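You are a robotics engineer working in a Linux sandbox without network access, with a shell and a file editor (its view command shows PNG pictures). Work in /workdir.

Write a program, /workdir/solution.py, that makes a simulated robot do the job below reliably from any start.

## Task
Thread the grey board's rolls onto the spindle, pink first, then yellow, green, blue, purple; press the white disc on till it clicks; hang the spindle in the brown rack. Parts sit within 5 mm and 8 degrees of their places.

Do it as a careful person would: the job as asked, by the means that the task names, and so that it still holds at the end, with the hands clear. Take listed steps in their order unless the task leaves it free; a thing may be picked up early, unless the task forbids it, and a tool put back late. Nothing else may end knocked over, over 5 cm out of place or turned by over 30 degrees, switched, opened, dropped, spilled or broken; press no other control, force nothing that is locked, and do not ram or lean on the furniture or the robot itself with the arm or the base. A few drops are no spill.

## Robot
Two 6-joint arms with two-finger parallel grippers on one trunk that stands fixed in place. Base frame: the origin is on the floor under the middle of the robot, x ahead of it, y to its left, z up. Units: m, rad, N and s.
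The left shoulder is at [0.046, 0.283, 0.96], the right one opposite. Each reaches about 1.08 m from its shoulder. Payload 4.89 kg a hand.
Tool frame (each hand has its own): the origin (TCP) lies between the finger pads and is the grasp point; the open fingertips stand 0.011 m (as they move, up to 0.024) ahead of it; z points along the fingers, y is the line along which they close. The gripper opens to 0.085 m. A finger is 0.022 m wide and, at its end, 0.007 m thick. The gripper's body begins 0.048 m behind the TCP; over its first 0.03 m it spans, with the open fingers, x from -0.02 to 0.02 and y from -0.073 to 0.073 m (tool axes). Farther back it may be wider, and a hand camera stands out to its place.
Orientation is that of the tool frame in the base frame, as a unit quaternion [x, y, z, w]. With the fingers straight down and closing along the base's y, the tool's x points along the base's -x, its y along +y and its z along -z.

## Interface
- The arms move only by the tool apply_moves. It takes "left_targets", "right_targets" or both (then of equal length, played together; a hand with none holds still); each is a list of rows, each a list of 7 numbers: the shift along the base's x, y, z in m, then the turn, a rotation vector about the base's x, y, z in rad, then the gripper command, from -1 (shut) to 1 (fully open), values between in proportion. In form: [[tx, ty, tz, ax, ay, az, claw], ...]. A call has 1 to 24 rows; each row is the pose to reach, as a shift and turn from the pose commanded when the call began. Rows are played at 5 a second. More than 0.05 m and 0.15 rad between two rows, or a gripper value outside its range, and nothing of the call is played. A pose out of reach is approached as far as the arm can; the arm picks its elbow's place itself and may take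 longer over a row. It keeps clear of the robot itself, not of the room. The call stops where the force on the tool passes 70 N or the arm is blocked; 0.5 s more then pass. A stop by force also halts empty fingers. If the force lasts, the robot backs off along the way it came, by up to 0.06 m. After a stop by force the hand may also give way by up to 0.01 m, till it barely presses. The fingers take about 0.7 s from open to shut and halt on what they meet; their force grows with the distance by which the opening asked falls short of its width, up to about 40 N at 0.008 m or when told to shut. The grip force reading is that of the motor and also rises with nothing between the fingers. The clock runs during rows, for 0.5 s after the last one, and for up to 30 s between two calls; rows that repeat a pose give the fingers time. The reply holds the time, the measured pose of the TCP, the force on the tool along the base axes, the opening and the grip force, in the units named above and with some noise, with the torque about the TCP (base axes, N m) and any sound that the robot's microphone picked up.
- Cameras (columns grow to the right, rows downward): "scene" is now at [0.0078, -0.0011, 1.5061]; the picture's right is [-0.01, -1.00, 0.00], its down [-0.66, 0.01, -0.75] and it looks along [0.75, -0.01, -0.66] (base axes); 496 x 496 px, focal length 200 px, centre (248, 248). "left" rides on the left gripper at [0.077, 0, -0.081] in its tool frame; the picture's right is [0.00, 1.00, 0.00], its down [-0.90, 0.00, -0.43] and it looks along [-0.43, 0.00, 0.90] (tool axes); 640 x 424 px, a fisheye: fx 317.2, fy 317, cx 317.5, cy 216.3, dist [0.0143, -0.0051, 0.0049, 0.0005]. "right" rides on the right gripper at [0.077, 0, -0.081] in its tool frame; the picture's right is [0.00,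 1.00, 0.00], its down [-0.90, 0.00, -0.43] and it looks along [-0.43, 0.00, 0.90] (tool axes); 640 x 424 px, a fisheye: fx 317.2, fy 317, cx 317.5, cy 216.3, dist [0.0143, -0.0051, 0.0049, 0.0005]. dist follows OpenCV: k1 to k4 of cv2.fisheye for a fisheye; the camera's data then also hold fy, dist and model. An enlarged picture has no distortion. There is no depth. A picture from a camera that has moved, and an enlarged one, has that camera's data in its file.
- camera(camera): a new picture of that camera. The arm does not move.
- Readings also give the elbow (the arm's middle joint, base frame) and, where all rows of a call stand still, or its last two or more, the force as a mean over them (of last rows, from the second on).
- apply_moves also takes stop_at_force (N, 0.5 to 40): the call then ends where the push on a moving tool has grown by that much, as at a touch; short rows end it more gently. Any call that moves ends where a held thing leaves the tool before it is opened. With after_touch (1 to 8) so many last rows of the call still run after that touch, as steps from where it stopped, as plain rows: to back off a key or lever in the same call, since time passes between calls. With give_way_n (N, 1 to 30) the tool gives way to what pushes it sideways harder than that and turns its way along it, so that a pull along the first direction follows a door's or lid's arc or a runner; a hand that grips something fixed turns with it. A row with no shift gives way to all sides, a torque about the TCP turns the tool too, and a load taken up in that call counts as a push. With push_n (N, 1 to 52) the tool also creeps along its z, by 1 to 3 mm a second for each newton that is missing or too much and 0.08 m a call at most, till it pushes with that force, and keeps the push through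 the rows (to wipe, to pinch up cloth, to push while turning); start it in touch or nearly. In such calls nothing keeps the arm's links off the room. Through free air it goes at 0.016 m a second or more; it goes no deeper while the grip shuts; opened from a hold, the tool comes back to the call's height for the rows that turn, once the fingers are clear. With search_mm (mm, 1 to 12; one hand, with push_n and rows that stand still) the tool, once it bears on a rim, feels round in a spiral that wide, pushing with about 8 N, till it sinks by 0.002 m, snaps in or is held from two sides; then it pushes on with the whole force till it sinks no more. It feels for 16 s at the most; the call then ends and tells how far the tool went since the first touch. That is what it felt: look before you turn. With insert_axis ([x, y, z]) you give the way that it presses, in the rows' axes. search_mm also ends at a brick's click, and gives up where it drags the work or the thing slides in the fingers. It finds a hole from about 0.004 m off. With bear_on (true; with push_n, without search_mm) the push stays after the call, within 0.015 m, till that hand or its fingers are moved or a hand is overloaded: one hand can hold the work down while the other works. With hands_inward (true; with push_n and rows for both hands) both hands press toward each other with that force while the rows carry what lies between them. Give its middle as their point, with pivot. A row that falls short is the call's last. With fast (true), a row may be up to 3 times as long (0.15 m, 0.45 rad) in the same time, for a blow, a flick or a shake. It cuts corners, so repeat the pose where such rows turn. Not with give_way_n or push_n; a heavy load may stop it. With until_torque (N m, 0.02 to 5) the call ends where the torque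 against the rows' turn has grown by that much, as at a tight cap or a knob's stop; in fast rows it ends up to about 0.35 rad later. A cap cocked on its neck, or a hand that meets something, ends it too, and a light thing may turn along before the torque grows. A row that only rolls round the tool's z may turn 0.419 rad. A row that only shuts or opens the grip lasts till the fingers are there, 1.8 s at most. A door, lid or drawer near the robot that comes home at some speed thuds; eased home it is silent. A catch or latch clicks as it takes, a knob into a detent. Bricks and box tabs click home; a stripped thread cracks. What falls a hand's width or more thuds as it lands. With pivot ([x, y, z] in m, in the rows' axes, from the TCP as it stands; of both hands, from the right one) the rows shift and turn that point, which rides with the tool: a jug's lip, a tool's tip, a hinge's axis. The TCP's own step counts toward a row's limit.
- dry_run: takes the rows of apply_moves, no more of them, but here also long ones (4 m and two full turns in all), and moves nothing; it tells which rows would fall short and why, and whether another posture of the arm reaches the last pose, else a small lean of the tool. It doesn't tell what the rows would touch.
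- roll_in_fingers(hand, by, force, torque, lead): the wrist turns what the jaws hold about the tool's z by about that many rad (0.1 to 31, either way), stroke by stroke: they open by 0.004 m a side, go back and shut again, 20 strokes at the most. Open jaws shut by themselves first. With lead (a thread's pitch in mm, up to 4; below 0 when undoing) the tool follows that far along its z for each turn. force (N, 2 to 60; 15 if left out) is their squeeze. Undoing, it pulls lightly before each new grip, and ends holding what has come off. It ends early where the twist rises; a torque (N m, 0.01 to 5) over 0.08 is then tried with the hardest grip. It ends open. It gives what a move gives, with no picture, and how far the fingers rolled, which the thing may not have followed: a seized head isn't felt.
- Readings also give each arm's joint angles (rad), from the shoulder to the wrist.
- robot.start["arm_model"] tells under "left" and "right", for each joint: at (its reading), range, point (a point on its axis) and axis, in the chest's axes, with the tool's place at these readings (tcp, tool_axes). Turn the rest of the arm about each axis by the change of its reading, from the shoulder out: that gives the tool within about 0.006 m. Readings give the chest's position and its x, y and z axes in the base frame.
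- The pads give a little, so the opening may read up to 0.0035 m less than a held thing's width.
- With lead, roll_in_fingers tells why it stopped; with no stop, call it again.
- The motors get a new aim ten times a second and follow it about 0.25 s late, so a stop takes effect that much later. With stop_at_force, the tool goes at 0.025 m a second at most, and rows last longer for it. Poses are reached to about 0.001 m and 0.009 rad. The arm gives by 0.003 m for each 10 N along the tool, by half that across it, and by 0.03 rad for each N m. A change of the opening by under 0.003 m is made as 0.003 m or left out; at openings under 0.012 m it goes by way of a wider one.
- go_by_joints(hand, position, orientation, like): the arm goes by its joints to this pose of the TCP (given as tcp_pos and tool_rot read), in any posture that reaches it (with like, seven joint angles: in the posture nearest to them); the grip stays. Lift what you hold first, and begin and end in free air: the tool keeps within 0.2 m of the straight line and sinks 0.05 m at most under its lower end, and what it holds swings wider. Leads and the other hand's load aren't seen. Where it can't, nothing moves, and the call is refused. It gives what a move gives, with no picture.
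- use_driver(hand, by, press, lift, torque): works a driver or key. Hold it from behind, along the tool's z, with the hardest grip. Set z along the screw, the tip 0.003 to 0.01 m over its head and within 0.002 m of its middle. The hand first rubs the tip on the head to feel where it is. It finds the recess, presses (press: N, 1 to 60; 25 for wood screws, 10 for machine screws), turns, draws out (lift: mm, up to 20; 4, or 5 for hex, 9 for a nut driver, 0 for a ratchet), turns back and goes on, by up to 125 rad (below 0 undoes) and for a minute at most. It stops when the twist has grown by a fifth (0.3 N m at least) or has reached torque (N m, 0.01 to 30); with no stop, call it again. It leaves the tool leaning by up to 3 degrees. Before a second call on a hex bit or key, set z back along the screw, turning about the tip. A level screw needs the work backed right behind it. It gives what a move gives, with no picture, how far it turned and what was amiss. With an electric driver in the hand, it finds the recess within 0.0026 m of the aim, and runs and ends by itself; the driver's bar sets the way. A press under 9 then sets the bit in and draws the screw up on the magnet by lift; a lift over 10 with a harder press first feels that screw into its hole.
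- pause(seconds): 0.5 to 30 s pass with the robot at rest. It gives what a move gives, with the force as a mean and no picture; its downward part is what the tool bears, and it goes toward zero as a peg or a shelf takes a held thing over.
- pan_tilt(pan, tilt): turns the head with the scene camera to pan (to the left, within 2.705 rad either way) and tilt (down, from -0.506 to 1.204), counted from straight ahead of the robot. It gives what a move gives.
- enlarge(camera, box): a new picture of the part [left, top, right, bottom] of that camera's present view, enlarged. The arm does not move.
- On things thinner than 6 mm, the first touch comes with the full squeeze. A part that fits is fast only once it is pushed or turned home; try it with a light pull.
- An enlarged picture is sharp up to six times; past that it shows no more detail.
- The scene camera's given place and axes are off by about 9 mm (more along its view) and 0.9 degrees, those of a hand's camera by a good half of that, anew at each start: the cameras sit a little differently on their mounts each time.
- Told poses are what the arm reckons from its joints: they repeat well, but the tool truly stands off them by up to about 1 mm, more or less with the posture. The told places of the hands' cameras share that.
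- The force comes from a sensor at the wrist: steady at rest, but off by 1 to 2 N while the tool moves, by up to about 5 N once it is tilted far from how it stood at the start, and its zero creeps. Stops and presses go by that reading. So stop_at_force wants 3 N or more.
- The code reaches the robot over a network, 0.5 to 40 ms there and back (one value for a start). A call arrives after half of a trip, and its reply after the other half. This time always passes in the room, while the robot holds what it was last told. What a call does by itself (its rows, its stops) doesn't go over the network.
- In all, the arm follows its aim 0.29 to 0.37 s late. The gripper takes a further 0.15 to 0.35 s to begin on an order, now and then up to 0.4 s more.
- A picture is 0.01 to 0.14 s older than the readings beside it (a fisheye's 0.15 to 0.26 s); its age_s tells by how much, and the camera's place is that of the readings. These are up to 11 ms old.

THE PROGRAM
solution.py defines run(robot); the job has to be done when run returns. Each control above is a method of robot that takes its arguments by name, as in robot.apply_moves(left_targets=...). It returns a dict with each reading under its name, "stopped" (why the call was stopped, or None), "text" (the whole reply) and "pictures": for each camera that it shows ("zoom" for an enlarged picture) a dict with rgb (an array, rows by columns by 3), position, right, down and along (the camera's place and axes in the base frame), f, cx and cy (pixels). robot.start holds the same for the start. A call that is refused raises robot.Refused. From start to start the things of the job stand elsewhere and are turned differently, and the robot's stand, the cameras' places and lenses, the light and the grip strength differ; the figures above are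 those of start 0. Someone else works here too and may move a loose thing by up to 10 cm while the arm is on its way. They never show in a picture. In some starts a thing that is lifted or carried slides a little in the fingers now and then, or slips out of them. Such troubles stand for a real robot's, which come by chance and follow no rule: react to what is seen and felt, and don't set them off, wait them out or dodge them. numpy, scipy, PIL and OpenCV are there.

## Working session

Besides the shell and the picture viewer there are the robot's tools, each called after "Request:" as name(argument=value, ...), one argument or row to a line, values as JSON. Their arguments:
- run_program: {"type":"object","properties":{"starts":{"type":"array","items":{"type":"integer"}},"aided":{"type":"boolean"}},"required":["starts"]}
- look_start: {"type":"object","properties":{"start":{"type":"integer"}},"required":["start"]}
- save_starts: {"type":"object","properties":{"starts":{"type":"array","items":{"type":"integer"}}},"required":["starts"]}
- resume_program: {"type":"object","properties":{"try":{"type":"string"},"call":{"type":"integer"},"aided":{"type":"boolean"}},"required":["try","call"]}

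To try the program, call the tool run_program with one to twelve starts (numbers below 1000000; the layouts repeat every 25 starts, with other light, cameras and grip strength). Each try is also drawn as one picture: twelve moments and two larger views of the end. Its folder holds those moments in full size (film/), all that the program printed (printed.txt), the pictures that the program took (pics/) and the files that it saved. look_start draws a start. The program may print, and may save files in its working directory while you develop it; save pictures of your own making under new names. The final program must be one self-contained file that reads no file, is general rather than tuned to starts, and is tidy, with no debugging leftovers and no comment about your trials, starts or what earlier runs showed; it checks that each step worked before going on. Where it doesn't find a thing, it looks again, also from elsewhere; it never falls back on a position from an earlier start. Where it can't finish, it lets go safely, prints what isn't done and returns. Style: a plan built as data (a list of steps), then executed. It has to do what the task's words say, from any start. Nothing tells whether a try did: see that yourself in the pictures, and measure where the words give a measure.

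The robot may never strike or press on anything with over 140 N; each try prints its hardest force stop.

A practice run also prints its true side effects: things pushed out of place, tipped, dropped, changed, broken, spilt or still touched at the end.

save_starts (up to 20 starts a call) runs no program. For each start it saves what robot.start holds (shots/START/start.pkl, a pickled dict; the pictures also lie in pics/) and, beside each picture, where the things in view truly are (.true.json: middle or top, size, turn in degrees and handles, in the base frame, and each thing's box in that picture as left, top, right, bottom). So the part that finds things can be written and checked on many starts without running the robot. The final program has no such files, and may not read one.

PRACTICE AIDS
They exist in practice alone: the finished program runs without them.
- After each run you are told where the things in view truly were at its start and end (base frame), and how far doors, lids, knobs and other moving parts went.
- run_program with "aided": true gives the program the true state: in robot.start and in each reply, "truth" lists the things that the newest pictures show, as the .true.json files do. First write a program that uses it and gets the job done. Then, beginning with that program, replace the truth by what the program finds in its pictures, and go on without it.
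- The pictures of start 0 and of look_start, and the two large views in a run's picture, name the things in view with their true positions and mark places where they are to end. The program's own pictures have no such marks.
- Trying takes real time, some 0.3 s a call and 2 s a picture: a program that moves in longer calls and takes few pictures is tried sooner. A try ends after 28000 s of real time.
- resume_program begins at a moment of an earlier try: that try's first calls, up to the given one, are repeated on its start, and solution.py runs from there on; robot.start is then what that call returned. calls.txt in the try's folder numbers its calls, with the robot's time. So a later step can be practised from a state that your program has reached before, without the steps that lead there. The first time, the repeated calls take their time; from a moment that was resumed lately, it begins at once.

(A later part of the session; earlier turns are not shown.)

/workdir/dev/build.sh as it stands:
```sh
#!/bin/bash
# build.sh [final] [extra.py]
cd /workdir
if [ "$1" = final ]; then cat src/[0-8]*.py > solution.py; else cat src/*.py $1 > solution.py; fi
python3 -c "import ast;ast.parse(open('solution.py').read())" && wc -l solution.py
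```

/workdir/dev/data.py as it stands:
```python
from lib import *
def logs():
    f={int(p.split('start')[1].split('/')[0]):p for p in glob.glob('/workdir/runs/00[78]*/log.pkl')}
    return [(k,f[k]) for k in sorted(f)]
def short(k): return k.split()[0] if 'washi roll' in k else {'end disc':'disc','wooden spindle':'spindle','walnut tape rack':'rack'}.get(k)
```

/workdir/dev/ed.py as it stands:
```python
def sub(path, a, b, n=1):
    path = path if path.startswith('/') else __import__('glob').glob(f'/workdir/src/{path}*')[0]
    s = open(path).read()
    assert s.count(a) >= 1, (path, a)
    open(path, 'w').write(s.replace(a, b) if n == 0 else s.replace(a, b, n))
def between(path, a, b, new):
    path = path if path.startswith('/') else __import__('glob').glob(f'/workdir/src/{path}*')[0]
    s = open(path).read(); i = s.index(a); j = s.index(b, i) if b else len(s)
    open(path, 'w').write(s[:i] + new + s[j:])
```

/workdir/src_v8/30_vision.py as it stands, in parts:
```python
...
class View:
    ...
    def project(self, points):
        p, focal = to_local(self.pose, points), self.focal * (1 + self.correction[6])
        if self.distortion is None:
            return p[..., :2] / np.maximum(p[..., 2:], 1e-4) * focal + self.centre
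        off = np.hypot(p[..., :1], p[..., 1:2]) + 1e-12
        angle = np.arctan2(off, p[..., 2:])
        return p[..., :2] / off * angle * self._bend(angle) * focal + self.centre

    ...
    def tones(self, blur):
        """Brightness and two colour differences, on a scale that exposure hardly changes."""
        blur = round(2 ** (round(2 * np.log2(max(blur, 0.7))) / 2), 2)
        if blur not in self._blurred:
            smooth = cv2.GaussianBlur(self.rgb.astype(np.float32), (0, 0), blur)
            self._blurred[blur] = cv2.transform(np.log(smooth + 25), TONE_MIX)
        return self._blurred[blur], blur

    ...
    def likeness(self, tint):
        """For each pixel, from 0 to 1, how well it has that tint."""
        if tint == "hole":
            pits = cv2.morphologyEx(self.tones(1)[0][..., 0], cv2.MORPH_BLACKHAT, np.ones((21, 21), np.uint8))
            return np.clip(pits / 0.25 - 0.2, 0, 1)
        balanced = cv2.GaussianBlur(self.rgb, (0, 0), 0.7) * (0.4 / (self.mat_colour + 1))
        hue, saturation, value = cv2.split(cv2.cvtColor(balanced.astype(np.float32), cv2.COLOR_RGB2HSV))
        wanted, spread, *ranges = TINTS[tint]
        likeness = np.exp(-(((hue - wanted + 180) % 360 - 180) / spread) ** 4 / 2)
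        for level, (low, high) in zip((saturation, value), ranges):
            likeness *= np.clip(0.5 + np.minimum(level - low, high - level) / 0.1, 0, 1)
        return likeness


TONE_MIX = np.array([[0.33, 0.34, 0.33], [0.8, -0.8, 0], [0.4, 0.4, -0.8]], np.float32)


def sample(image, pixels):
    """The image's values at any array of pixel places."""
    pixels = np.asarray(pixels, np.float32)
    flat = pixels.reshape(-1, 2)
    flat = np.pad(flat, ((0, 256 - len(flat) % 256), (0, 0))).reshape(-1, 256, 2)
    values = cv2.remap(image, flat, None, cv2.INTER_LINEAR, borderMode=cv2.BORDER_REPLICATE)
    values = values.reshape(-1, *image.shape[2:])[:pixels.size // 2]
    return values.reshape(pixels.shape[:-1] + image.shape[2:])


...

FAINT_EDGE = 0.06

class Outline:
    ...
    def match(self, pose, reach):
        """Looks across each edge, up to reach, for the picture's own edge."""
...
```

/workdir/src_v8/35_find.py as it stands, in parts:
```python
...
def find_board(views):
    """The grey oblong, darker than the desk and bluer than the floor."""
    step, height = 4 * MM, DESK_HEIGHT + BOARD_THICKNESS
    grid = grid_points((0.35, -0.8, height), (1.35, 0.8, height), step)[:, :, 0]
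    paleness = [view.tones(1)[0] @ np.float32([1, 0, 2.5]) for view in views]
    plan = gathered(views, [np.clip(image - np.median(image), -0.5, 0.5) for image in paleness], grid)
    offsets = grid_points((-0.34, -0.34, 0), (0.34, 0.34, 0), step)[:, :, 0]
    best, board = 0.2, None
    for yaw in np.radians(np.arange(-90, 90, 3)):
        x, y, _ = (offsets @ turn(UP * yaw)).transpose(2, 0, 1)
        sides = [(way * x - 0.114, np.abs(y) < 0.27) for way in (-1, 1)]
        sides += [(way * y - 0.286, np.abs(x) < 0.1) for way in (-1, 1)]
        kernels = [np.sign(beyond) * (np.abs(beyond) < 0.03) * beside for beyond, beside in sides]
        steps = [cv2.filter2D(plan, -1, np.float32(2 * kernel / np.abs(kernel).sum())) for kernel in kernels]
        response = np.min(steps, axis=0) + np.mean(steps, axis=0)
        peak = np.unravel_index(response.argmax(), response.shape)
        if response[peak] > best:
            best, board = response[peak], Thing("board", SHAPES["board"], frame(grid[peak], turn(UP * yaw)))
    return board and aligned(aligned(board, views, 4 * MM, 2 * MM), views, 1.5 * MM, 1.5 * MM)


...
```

```bash
cd /workdir; dev/build.sh final; cp solution.py final_v3.py; diff final_v2.py final_v3.py; awk 'length>120' solution.py | wc -l
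```

```text
1709 solution.py
543c543,554
<     return board
---
>     return board and aligned(aligned(board, views, 4 * MM, 2 * MM), views, 1.5 * MM, 1.5 * MM)
> 
> 
> def aligned(board, views, step, blur):
>     """The board turned and shifted onto its edges, from up to six steps away."""
>     outlines, fits = outlines_of(board, views), []
>     shifts = grid_points((-6 * step, -6 * step, 0), (6 * step, 6 * step, 0), step).reshape(-1, 3)
>     for yaw in np.arange(-6, 7) * step / board.bounds[1, 1]:
>         pose = board.turned(yaw * UP).pose
>         votes = sum((outline.votes(pose, shifts, blur) for outline in outlines), np.zeros(len(shifts)))
>         fits.append((votes.max(), shifted(pose, shifts[votes.argmax()])))
>     return board.at(max(fits, key=lambda fit: fit[0])[1])
1358a1370
>         self.doubted = set(RINGS)   # those that may have been mistaken for something else
1416c1428
<         calibrate(views, [self.board], (8, 8, 6, 6, 4, 4, 3, 3, 2, 2, 1.5, 1, 1))
---
>         calibrate(views, [self.board], (6, 6, 4, 4, 3, 3, 2, 2, 1.5, 1, 1))
1450a1463
>             self.doubted.add(name)
1681c1694
<                 job.take_stock(forget=() if attempt % 2 else RINGS)
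---
>                 job.take_stock(forget=() if attempt % 2 else job.doubted)
0
```

Request:
run_program(
  starts=[3000,3026,3052,3078,3104,3130,3156,3182,3208,3234,3260,3286],
)

```text
start 3000: the simulator could not run this start; take another

start 3026: the simulator could not run this start; take another

start 3052: the program ran to its end; ended at 628 s after 240 calls; force stops 0; side effects: none; picture: runs/039_start3052/film.png
truly, at the start (base frame, m): walnut tape rack middle [0.729, -0.1, 0.791], turned -13.0 degrees; wooden spindle middle [0.946, -0.049, 0.766], turned 89.0 degrees; pink washi roll middle [0.858, 0.156, 0.766], turned -39.0 degrees; yellow washi roll middle [0.816, -0.26, 0.766], turned 88.0 degrees; green washi roll middle [0.653, 0.161, 0.766], turned -114.0 degrees; blue washi roll middle [0.674, -0.201, 0.766], turned 45.0 degrees; purple washi roll middle [0.697, -0.002, 0.766], turned -55.0 degrees; end disc middle [0.681, -0.289, 0.761], turned 60.0 degrees; grey craft board middle [0.75, 0.01, 0.761], turned -90.0 degrees; pen cap middle [0.899, 0.34, 0.756], turned -88.0 degrees
truly, at the end (base frame, m): walnut tape rack middle [0.729, -0.1, 0.791], turned -13.0 degrees; wooden spindle middle [0.73, -0.1, 0.805], turned -102.0 degrees; pink washi roll middle [0.763, -0.108, 0.804], turned -102.0 degrees; yellow washi roll middle [0.748, -0.104, 0.804], turned -102.0 degrees; green washi roll middle [0.731, -0.1, 0.804], turned -102.0 degrees; blue washi roll middle [0.716, -0.097, 0.804], turned 78.0 degrees; purple washi roll middle [0.701, -0.094, 0.804], turned 78.0 degrees; end disc middle [0.69, -0.091, 0.805], turned -102.0 degrees
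truly, parts that move: bead page marker turns from -100 (shut) to 100 (open) degrees: 0.4 at the start, 0.4 to 0.4 on the way, 0.4 at the end; bead page marker turns from -100 (shut) to 100 (open) degrees: 0.4 at the start, 0.4 to 0.4 on the way, 0.4 at the end; bead page marker turns from -100 (shut) to 100 (open) degrees: 0.4 at the start, 0.4 to 0.4 on the way, 0.4 at the end; squared page turns from 0 (shut) to 180 (open) degrees: 180 at the start, 180 to 180 on the way, 180 at the end; checked page turns from 0 (shut) to 180 (open) degrees: -0 at the start, -0 to -0 on the way, -0 at the end; tea-stained page turns from 0 (shut) to 180 (open) degrees: -0 at the start, -0 to -0 on the way, -0 at the end; page marker knot turns from -85 (shut) to 85 (open) degrees: -0.2 at the start, -0.2 to -0.2 on the way, -0.2 at the end; blue page turns from 0 (shut) to 180 (open) degrees: -0 at the start, -0 to -0 on the way, -0 at the end
done

start 3078: the simulator could not run this start; take another

start 3104: the simulator could not run this start; take another

start 3130: the simulator could not run this start; take another

start 3156: the simulator could not run this start; take another

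start 3182: the program ran to its end; ended at 526 s after 217 calls; force stops 0; side effects: none; picture: runs/039_start3182/film.png
truly, at the start (base frame, m): walnut tape rack middle [0.929, -0.325, 0.79], turned 110.0 degrees; wooden spindle middle [0.739, -0.145, 0.816], turned -78.0 degrees; pink washi roll middle [0.693, 0.095, 0.766], turned -54.0 degrees; yellow washi roll middle [0.752, -0.217, 0.766], turned -7.0 degrees; green washi roll middle [0.917, 0.033, 0.764], turned -178.0 degrees; blue washi roll middle [0.818, -0.172, 0.766], turned -161.0 degrees; purple washi roll middle [0.715, -0.059, 0.766], turned -125.0 degrees; end disc middle [0.895, -0.112, 0.763], turned -175.0 degrees; grey craft board middle [0.795, -0.14, 0.761], turned -88.0 degrees
truly, at the end (base frame, m): walnut tape rack middle [0.93, -0.325, 0.79], turned 110.0 degrees; wooden spindle middle [0.932, -0.325, 0.804], turned 20.0 degrees; pink washi roll middle [0.944, -0.357, 0.801], turned 20.0 degrees; yellow washi roll middle [0.938, -0.343, 0.801], turned -69.0 degrees; green washi roll middle [0.933, -0.326, 0.802], turned -160.0 degrees; blue washi roll middle [0.927, -0.312, 0.803], turned 18.0 degrees; purple washi roll middle [0.922, -0.298, 0.804], turned 15.0 degrees; end disc middle [0.918, -0.286, 0.805], turned -160.0 degrees
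truly, parts that move: bead page marker turns from -100 (shut) to 100 (open) degrees: 0.4 at the start, 0.4 to 0.4 on the way, 0.4 at the end; bead page marker turns from -100 (shut) to 100 (open) degrees: 0.4 at the start, 0.4 to 0.4 on the way, 0.4 at the end; bead page marker turns from -100 (shut) to 100 (open) degrees: 0.4 at the start, 0.4 to 0.4 on the way, 0.4 at the end; squared page turns from 0 (shut) to 180 (open) degrees: 180 at the start, 180 to 180 on the way, 180 at the end; journal front cover turns from 0 (shut) to 180 (open) degrees: 180 at the start, 180 to 180 on the way, 180 at the end; checked page turns from 0 (shut) to 180 (open) degrees: -0 at the start, -0 to -0 on the way, -0 at the end
done

start 3208: the program ran to its end; ended at 646 s after 243 calls; force stops 0; side effects: none; picture: runs/039_start3208/film.png
truly, at the start (base frame, m): walnut tape rack middle [0.845, -0.115, 0.791], turned -90.0 degrees; wooden spindle middle [0.846, 0.203, 0.816], turned -97.0 degrees; pink washi roll middle [0.675, 0.044, 0.764], turned -65.0 degrees; yellow washi roll middle [0.896, -0.286, 0.766], turned 65.0 degrees; green washi roll middle [0.761, 0.085, 0.766], turned -118.0 degrees; blue washi roll middle [0.675, -0.172, 0.764], turned 156.0 degrees; purple washi roll middle [0.738, -0.07, 0.766], turned -95.0 degrees; end disc middle [0.927, -0.045, 0.76], turned 116.0 degrees; double-sided tape roll middle [0.988, -0.388, 0.754], turned 177.0 degrees; grey craft board middle [0.8, -0.04, 0.761], turned -90.0 degrees
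truly, at the end (base frame, m): walnut tape rack middle [0.845, -0.115, 0.791], turned -90.0 degrees; wooden spindle middle [0.845, -0.115, 0.805], turned 0.0 degrees; pink washi roll middle [0.845, -0.149, 0.804], turned 0.0 degrees; yellow washi roll middle [0.845, -0.134, 0.804], turned 180.0 degrees; green washi roll middle [0.845, -0.116, 0.804], turned -180.0 degrees; blue washi roll middle [0.845, -0.101, 0.804], turned 0.0 degrees; purple washi roll middle [0.845, -0.086, 0.804], turned 0.0 degrees; end disc middle [0.845, -0.074, 0.805], turned 180.0 degrees
truly, parts that move: bead page marker turns from -100 (shut) to 100 (open) degrees: 0.4 at the start, 0.4 to 0.4 on the way, 0.4 at the end; bead page marker turns from -100 (shut) to 100 (open) degrees: 0.4 at the start, 0.4 to 0.4 on the way, 0.4 at the end; squared page turns from 0 (shut) to 180 (open) degrees: 180 at the start, 180 to 180 on the way, 180 at the end; bead page marker turns from -100 (shut) to 100 (open) degrees: 0.4 at the start, 0.4 to 0.4 on the way, 0.4 at the end; journal front cover turns from 0 (shut) to 180 (open) degrees: 180 at the start, 180 to 180 on the way, 180 at the end
done

start 3234: the program ran to its end; ended at 644 s after 250 calls; force stops 0; side effects: none; picture: runs/039_start3234/film.png
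truly, at the start (base frame, m): walnut tape rack middle [0.897, -0.093, 0.791], turned 69.0 degrees; wooden spindle middle [0.769, 0.231, 0.816], turned 24.0 degrees; pink washi roll middle [0.683, 0.239, 0.766], turned 140.0 degrees; yellow washi roll middle [0.69, -0.214, 0.766], turned -124.0 degrees; green washi roll middle [0.915, 0.226, 0.766], turned 70.0 degrees; blue washi roll middle [0.702, -0.294, 0.766], turned -67.0 degrees; purple washi roll middle [0.766, -0.163, 0.766], turned -41.0 degrees; end disc middle [0.75, -0.007, 0.763], turned 144.0 degrees; pen cap middle [0.949, 0.29, 0.756], turned -88.0 degrees; black journal pen middle [0.947, 0.344, 0.755], turned -88.0 degrees; grey craft board middle [0.801, -0.008, 0.761], turned -91.0 degrees
truly, at the end (base frame, m): walnut tape rack middle [0.897, -0.093, 0.791], turned 69.0 degrees; wooden spindle middle [0.897, -0.093, 0.805], turned -22.0 degrees; pink washi roll middle [0.884, -0.124, 0.804], turned -22.0 degrees; yellow washi roll middle [0.889, -0.11, 0.804], turned 158.0 degrees; green washi roll middle [0.896, -0.094, 0.804], turned -22.0 degrees; blue washi roll middle [0.902, -0.08, 0.804], turned 159.0 degrees; purple washi roll middle [0.907, -0.066, 0.804], turned -22.0 degrees; end disc middle [0.912, -0.054, 0.805], turned -22.0 degrees
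truly, parts that move: bead page marker turns from -100 (shut) to 100 (open) degrees: 0.4 at the start, 0.4 to 0.4 on the way, 0.4 at the end; bead page marker turns from -100 (shut) to 100 (open) degrees: 0.4 at the start, 0.4 to 0.4 on the way, 0.4 at the end; bead page marker turns from -100 (shut) to 100 (open) degrees: 0.4 at the start, 0.4 to 0.4 on the way, 0.4 at the end; squared page turns from 0 (shut) to 180 (open) degrees: 180 at the start, 180 to 180 on the way, 180 at the end; journal front cover turns from 0 (shut) to 180 (open) degrees: 180 at the start, 180 to 180 on the way, 180 at the end; checked page turns from 0 (shut) to 180 (open) degrees: -0 at the start, -0 to -0 on the way, -0 at the end
thread the purple roll: the purple is not where it was
done

start 3260: the program ran to its end; ended at 471 s after 202 calls; force stops 0; side effects: none; picture: runs/039_start3260/film.png
truly, at the start (base frame, m): walnut tape rack middle [0.847, -0.31, 0.791], turned -107.0 degrees; wooden spindle middle [0.657, -0.427, 0.816], turned -149.0 degrees; pink washi roll middle [0.646, -0.06, 0.766], turned -48.0 degrees; yellow washi roll middle [0.778, -0.458, 0.766], turned 88.0 degrees; green washi roll middle [0.848, 0.014, 0.766], turned -177.0 degrees; blue washi roll middle [0.652, -0.237, 0.766], turned -114.0 degrees; purple washi roll middle [0.785, 0.031, 0.766], turned -2.0 degrees; end disc middle [0.749, -0.263, 0.763], turned -16.0 degrees; grey craft board middle [0.745, -0.202, 0.761], turned -91.0 degrees; black journal pen middle [0.897, 0.194, 0.755], turned -88.0 degrees
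truly, at the end (base frame, m): walnut tape rack middle [0.847, -0.31, 0.791], turned -107.0 degrees; wooden spindle middle [0.847, -0.31, 0.805], turned -17.0 degrees; pink washi roll middle [0.837, -0.343, 0.804], turned 163.0 degrees; yellow washi roll middle [0.842, -0.328, 0.804], turned -17.0 degrees; green washi roll middle [0.846, -0.313, 0.804], turned 163.0 degrees; blue washi roll middle [0.851, -0.298, 0.804], turned 162.0 degrees; purple washi roll middle [0.855, -0.283, 0.804], turned -17.0 degrees; end disc middle [0.859, -0.271, 0.805], turned -17.0 degrees
truly, parts that move: bead page marker turns from -100 (shut) to 100 (open) degrees: 0.4 at the start, 0.4 to 0.4 on the way, 0.4 at the end; bead page marker turns from -100 (shut) to 100 (open) degrees: 0.4 at the start, 0.4 to 0.4 on the way, 0.4 at the end; bead page marker turns from -100 (shut) to 100 (open) degrees: 0.4 at the start, 0.4 to 0.4 on the way, 0.4 at the end; squared page turns from 0 (shut) to 180 (open) degrees: 180 at the start, 180 to 180 on the way, 180 at the end; journal front cover turns from 0 (shut) to 180 (open) degrees: 180 at the start, 180 to 180 on the way, 180 at the end; checked page turns from 0 (shut) to 180 (open) degrees: -0 at the start, -0 to -0 on the way, -0 at the end; tea-stained page turns from 0 (shut) to 180 (open) degrees: -0 at the start, -0 to -0 on the way, -0 at the end
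done

start 3286: the program ran to its end; ended at 523 s after 214 calls; force stops 0; side effects: none; picture: runs/039_start3286/film.png
truly, at the start (base frame, m): walnut tape rack middle [0.859, 0.157, 0.791], turned -72.0 degrees; wooden spindle middle [0.757, -0.024, 0.816], turned -158.0 degrees; pink washi roll middle [0.793, 0.041, 0.766], turned -88.0 degrees; yellow washi roll middle [0.766, -0.242, 0.766], turned 144.0 degrees; green washi roll middle [0.625, 0.268, 0.765], turned -95.0 degrees; blue washi roll middle [0.701, -0.127, 0.766], turned -45.0 degrees; purple washi roll middle [0.62, -0.01, 0.764], turned 120.0 degrees; end disc middle [0.763, 0.148, 0.763], turned -30.0 degrees; pen cap middle [0.899, 0.34, 0.756], turned -88.0 degrees; grey craft board middle [0.749, 0.028, 0.761], turned -90.0 degrees; black journal pen middle [0.897, 0.394, 0.755], turned -88.0 degrees; meadow sticker photo middle [0.966, 0.423, 0.751], turned -90.0 degrees; double-sided tape roll middle [0.938, -0.338, 0.754], turned 177.0 degrees; wide script tape roll middle [0.975, -0.251, 0.77], turned -121.0 degrees
truly, at the end (base frame, m): walnut tape rack middle [0.859, 0.157, 0.791], turned -72.0 degrees; wooden spindle middle [0.859, 0.156, 0.805], turned 18.0 degrees; pink washi roll middle [0.87, 0.124, 0.804], turned 18.0 degrees; yellow washi roll middle [0.865, 0.138, 0.804], turned -162.0 degrees; green washi roll middle [0.86, 0.155, 0.804], turned -162.0 degrees; blue washi roll middle [0.855, 0.169, 0.804], turned -160.0 degrees; purple washi roll middle [0.851, 0.184, 0.804], turned 18.0 degrees; end disc middle [0.847, 0.196, 0.805], turned 18.0 degrees
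truly, parts that move: bead page marker turns from -100 (shut) to 100 (open) degrees: 0.4 at the start, 0.4 to 0.4 on the way, 0.4 at the end; bead page marker turns from -100 (shut) to 100 (open) degrees: 0.4 at the start, 0.4 to 0.4 on the way, 0.4 at the end; bead page marker turns from -100 (shut) to 100 (open) degrees: 0.4 at the start, 0.4 to 0.4 on the way, 0.4 at the end; squared page turns from 0 (shut) to 180 (open) degrees: 180 at the start, 180 to 180 on the way, 180 at the end; journal front cover turns from 0 (shut) to 180 (open) degrees: 180 at the start, 180 to 180 on the way, 180 at the end
done
```

```bash
cd /workdir; ls -d runs/039*; for d in runs/039*; do echo $d $(ls $d | tr '\n' ' ') $(ls $d/pics 2>/dev/null | wc -l); done; df -h /workdir /tmp | cat; free -m; du -sh runs
```

```text
runs/039_start3000
runs/039_start3026
runs/039_start3052
runs/039_start3078
runs/039_start3104
runs/039_start3130
runs/039_start3156
runs/039_start3182
runs/039_start3208
runs/039_start3234
runs/039_start3260
runs/039_start3286
runs/039_start3000 pics printed.txt solution.py 34
runs/039_start3026 pics printed.txt solution.py 34
runs/039_start3052 calls.txt film film.png pics printed.txt solution.py 106
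runs/039_start3078 pics printed.txt solution.py 34
runs/039_start3104 pics printed.txt solution.py 34
runs/039_start3130 pics printed.txt solution.py 34
runs/039_start3156 pics printed.txt solution.py 34
runs/039_start3182 calls.txt film film.png pics printed.txt solution.py 108
runs/039_start3208 calls.txt film film.png pics printed.txt solution.py 116
runs/039_start3234 calls.txt film film.png pics printed.txt solution.py 126
runs/039_start3260 calls.txt film film.png pics printed.txt solution.py 100
runs/039_start3286 calls.txt film film.png pics printed.txt solution.py 100
Filesystem      Size  Used Avail Use% Mounted on
/dev/vda        252G  9.0G   73G  12% /
/dev/vda        252G  9.0G   73G  12% /
               total        used        free      shared  buff/cache   available
Mem:            3984         307        3716          13         168        3676
Swap:              0           0           0
7.6G	runs
```

View /workdir/runs/039_start3234/film.png

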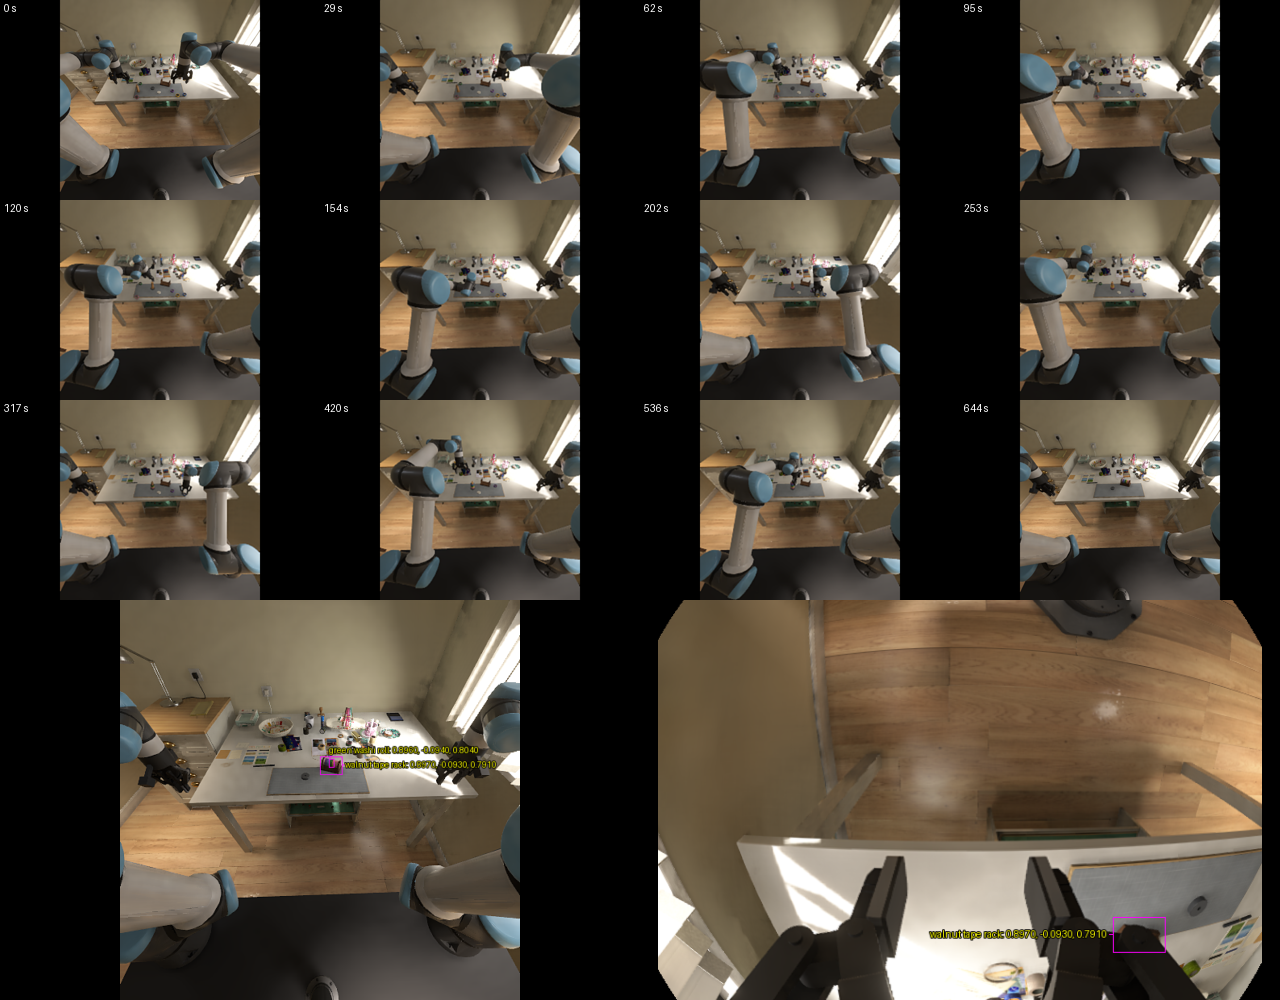

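```bash
cd /workdir/dev; export OMP_NUM_THREADS=1 OPENBLAS_NUM_THREADS=1; grep -n "tones(\|FAINT_EDGE\|TONE_MIX\|sample(" ../src/[0-8]*.py | grep -v line_samples | cut -c1-170; cat > e.py <<'E'
from ed import *
sub('30','cv2.transform(np.log(smooth + 25), TONE_MIX)','cv2.transform(np.log(smooth + 25), TONE_UNIT * TONE_MIX).astype(np.int16)')
sub('30','pits / 0.25 - 0.2','pits / np.float32(0.25 * TONE_UNIT) - 0.2')
sub('30','''-0.8]], np.float32)
''','''-0.8]], np.float32)
TONE_UNIT = 4000   # tones are kept as whole numbers, which take half the memory
''')
sub('30','pixels.size // 2]','pixels.size // 2].astype(np.float32)')
sub('30','FAINT_EDGE = 0.06','FAINT_EDGE = 0.06 * TONE_UNIT')
sub('35','@ np.float32([1, 0, 2.5]) for','@ np.float32([1, 0, 2.5]) / TONE_UNIT for')
E
python3 e.py; python3 t_mem.py; time python3 t_find.py old
```

```text
../src/30_vision.py:55:        return self.shows(pixels) & (sample(self._open, pixels) > 0)
../src/30_vision.py:66:    def tones(self, blur):
../src/30_vision.py:71:            self._blurred[blur] = cv2.transform(np.log(smooth + 25), TONE_MIX)
../src/30_vision.py:79:            self.mat_colour = np.median(sample(self.rgb, pixels), axis=0)
../src/30_vision.py:84:            pits = cv2.morphologyEx(self.tones(1)[0][..., 0], cv2.MORPH_BLACKHAT, np.ones((21, 21), np.uint8))
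../src/30_vision.py:95:TONE_MIX = np.array([[0.33, 0.34, 0.33], [0.8, -0.8, 0], [0.4, 0.4, -0.8]], np.float32)
../src/30_vision.py:98:def sample(image, pixels):
../src/30_vision.py:110:FAINT_EDGE = 0.06
../src/30_vision.py:140:        image, blur = self.view.tones(blur / self.pixel)
../src/30_vision.py:142:        jump = sample(image, pixels + blur * across) - sample(image, pixels - blur * across)
../src/30_vision.py:144:        return np.sum(contrast / (contrast + 2 * FAINT_EDGE), axis=1)
../src/30_vision.py:150:        image, blur = self.view.tones(min(span / 3, 4))
../src/30_vision.py:155:        profile = sum(sample(image, spots + k * 1.5 * blur * along) for k in (-1, 0, 1)) / 3
../src/30_vision.py:158:        strength = np.where((here >= before) & (here > after), here / (here + FAINT_EDGE), 0) ** 2
../src/35_find.py:65:        total += seen * sample(image, pixels)
../src/35_find.py:74:    paleness = [view.tones(1)[0] @ np.float32([1, 0, 2.5]) for view in views]
../src/35_find.py:320:            shares.append(np.column_stack([sample(view.likeness(tint), pixels[seen]) for tint in COLOURS]))
../src/35_find.py:344:            scores += np.sum(areas * view.sees(pixels) * (sample(image, pixels) - 0.4), axis=1)
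import rss peak 81 traced now/peak [0, 0]
board rss peak 332 traced now/peak [85, 225]
rack rss peak 332 traced now/peak [101, 182]
spindle rss peak 332 traced now/peak [102, 186]
pink rss peak 332 traced now/peak [102, 164]
yellow rss peak 332 traced now/peak [102, 164]
green rss peak 332 traced now/peak [102, 164]
blue rss peak 332 traced now/peak [102, 164]
purple rss peak 332 traced now/peak [102, 164]
disc rss peak 332 traced now/peak [102, 161]
socket rss peak 332 traced now/peak [102, 152]
cal rss peak 332 traced now/peak [102, 110]
[[0.71, 1.0, 1.41, 2.0, 2.83], [0.71, 1.0, 1.41, 2.0], [0.71, 1.0, 1.41, 2.0, 2.83]]
time 19.160079071919125
rack edge 0.44 0.49 rival 0.0 err [ 0.1 -0.1  0.5  0.3] [0.6 0.5 0.6 0.2]
spindle edge 0.43 0.48 rival 0.25 err [ 0.  -0.2  0.2  0.1] [0.4 0.3 0.5 0.2]
pink edge 0.47 0.5 rival 0.0 err [ 0.1 -0.2  0.3  1.6] [0.5 0.5 0.7 0.9]
yellow edge 0.48 0.52 rival 0.31 err [ 0.1 -0.2 -0.2  1.5] [0.4 0.7 0.5 0.7]
    BAD 008_start22 [ 0.52  0.    0.76 -0.75 -2.54 -0.26]
green edge 0.47 0.52 rival 0.0 err [-0.1 -0.   0.3  1. ] [0.4 0.6 0.7 0.8]
blue edge 0.46 0.57 rival 0.0 err [ 0.1 -0.1  0.2  0.8] [0.7 0.7 0.5 0.5]
purple edge 0.43 0.49 rival 0.0 err [ 0.1 -0.1  0.3  1.7] [0.3 0.5 0.7 0.9]
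disc edge 0.43 0.52 rival 0.23 err [-0.  -0.5  0.4  0.3] [0.5 0.5 0.5 0.7]
socket edge 0.36 0.43 rival 0.3 err [-0.4 -0.4  0.4  0.9] [0.2 0.6 0.4 0.3]
real	3m56.114s
user	7m25.684s
sys	0m7.756s
```

```bash
cd /workdir/dev; export OMP_NUM_THREADS=1 OPENBLAS_NUM_THREADS=1; cat > e.py <<'E'
from ed import *
between('30','        pixels = self.view.project(points + shifts[:, None])','    def match(','''        totals = []
        for batch in np.array_split(shifts, 1 + len(shifts) * len(points) // 50000):
            pixels = self.view.project(points + batch[:, None])
            jump = sample(image, pixels + blur * across) - sample(image, pixels - blur * across)
            contrast = np.linalg.norm(jump, axis=-1)
            totals.append(np.sum(contrast / (contrast + 2 * FAINT_EDGE), axis=1))
        return np.concatenate(totals)

''')
E
python3 e.py; sed -n 137,152p ../src/30_vision.py; python3 t_mem.py; time python3 t_find.py '03[1-5]*'
```

```text
    def votes(self, pose, shifts, blur):
        """For each shift of the thing, how much of its outline then lies on an edge."""
        points, _, across, _ = self.trace(pose)
        image, blur = self.view.tones(blur / self.pixel)
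        totals = []
        for batch in np.array_split(shifts, 1 + len(shifts) * len(points) // 50000):
            pixels = self.view.project(points + batch[:, None])
            jump = sample(image, pixels + blur * across) - sample(image, pixels - blur * across)
            contrast = np.linalg.norm(jump, axis=-1)
            totals.append(np.sum(contrast / (contrast + 2 * FAINT_EDGE), axis=1))
        return np.concatenate(totals)

    def match(self, pose, reach):
        """Looks across each edge, up to reach, for the picture's own edge."""
        points, pixels, across, answer = self.trace(pose)
import rss peak 81 traced now/peak [0, 0]
board rss peak 192 traced now/peak [85, 101]
rack rss peak 290 traced now/peak [101, 183]
spindle rss peak 304 traced now/peak [102, 186]
pink rss peak 304 traced now/peak [102, 164]
yellow rss peak 304 traced now/peak [102, 164]
green rss peak 304 traced now/peak [102, 164]
blue rss peak 304 traced now/peak [102, 164]
purple rss peak 304 traced now/peak [102, 164]
disc rss peak 304 traced now/peak [102, 161]
socket rss peak 304 traced now/peak [102, 152]
cal rss peak 304 traced now/peak [102, 110]
[[0.71, 1.0, 1.41, 2.0, 2.83], [0.71, 1.0, 1.41, 2.0], [0.71, 1.0, 1.41, 2.0, 2.83]]
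time 23.303038497765858
rack edge 0.44 0.48 rival 0.0 err [ 0.2 -0.   0.5  0.3] [0.6 0.5 0.6 0.2]
spindle edge 0.43 0.47 rival 0.35 err [ 0.  -0.1 -0.2 -0.1] [0.6 0.4 0.6 0.4]
pink edge 0.46 0.51 rival 0.0 err [0.2 0.  0.1 2. ] [0.5 0.6 0.5 0.8]
yellow edge 0.47 0.53 rival 0.0 err [-0.   0.1 -0.5  1.9] [0.5 0.5 0.9 0.7]
green edge 0.45 0.52 rival 0.0 err [0.  0.2 0.2 1.4] [0.5 0.6 0.5 0.8]
blue edge 0.51 0.56 rival 0.0 err [ 0.   0.2 -0.1  0.7] [0.5 0.4 0.5 0.6]
purple edge 0.43 0.48 rival 0.0 err [0.1 0.1 0.2 2.3] [0.5 0.6 0.6 0.8]
disc edge 0.42 0.53 rival 0.34 err [ 0.  -0.2  0.1  0.3] [0.5 0.5 0.5 0.8]
socket edge 0.36 0.43 rival 0.25 err [-0.3 -0.5  0.   0.9] [0.2 0.6 0.4 0.4]
real	4m43.955s
user	9m10.927s
sys	0m4.426s
```

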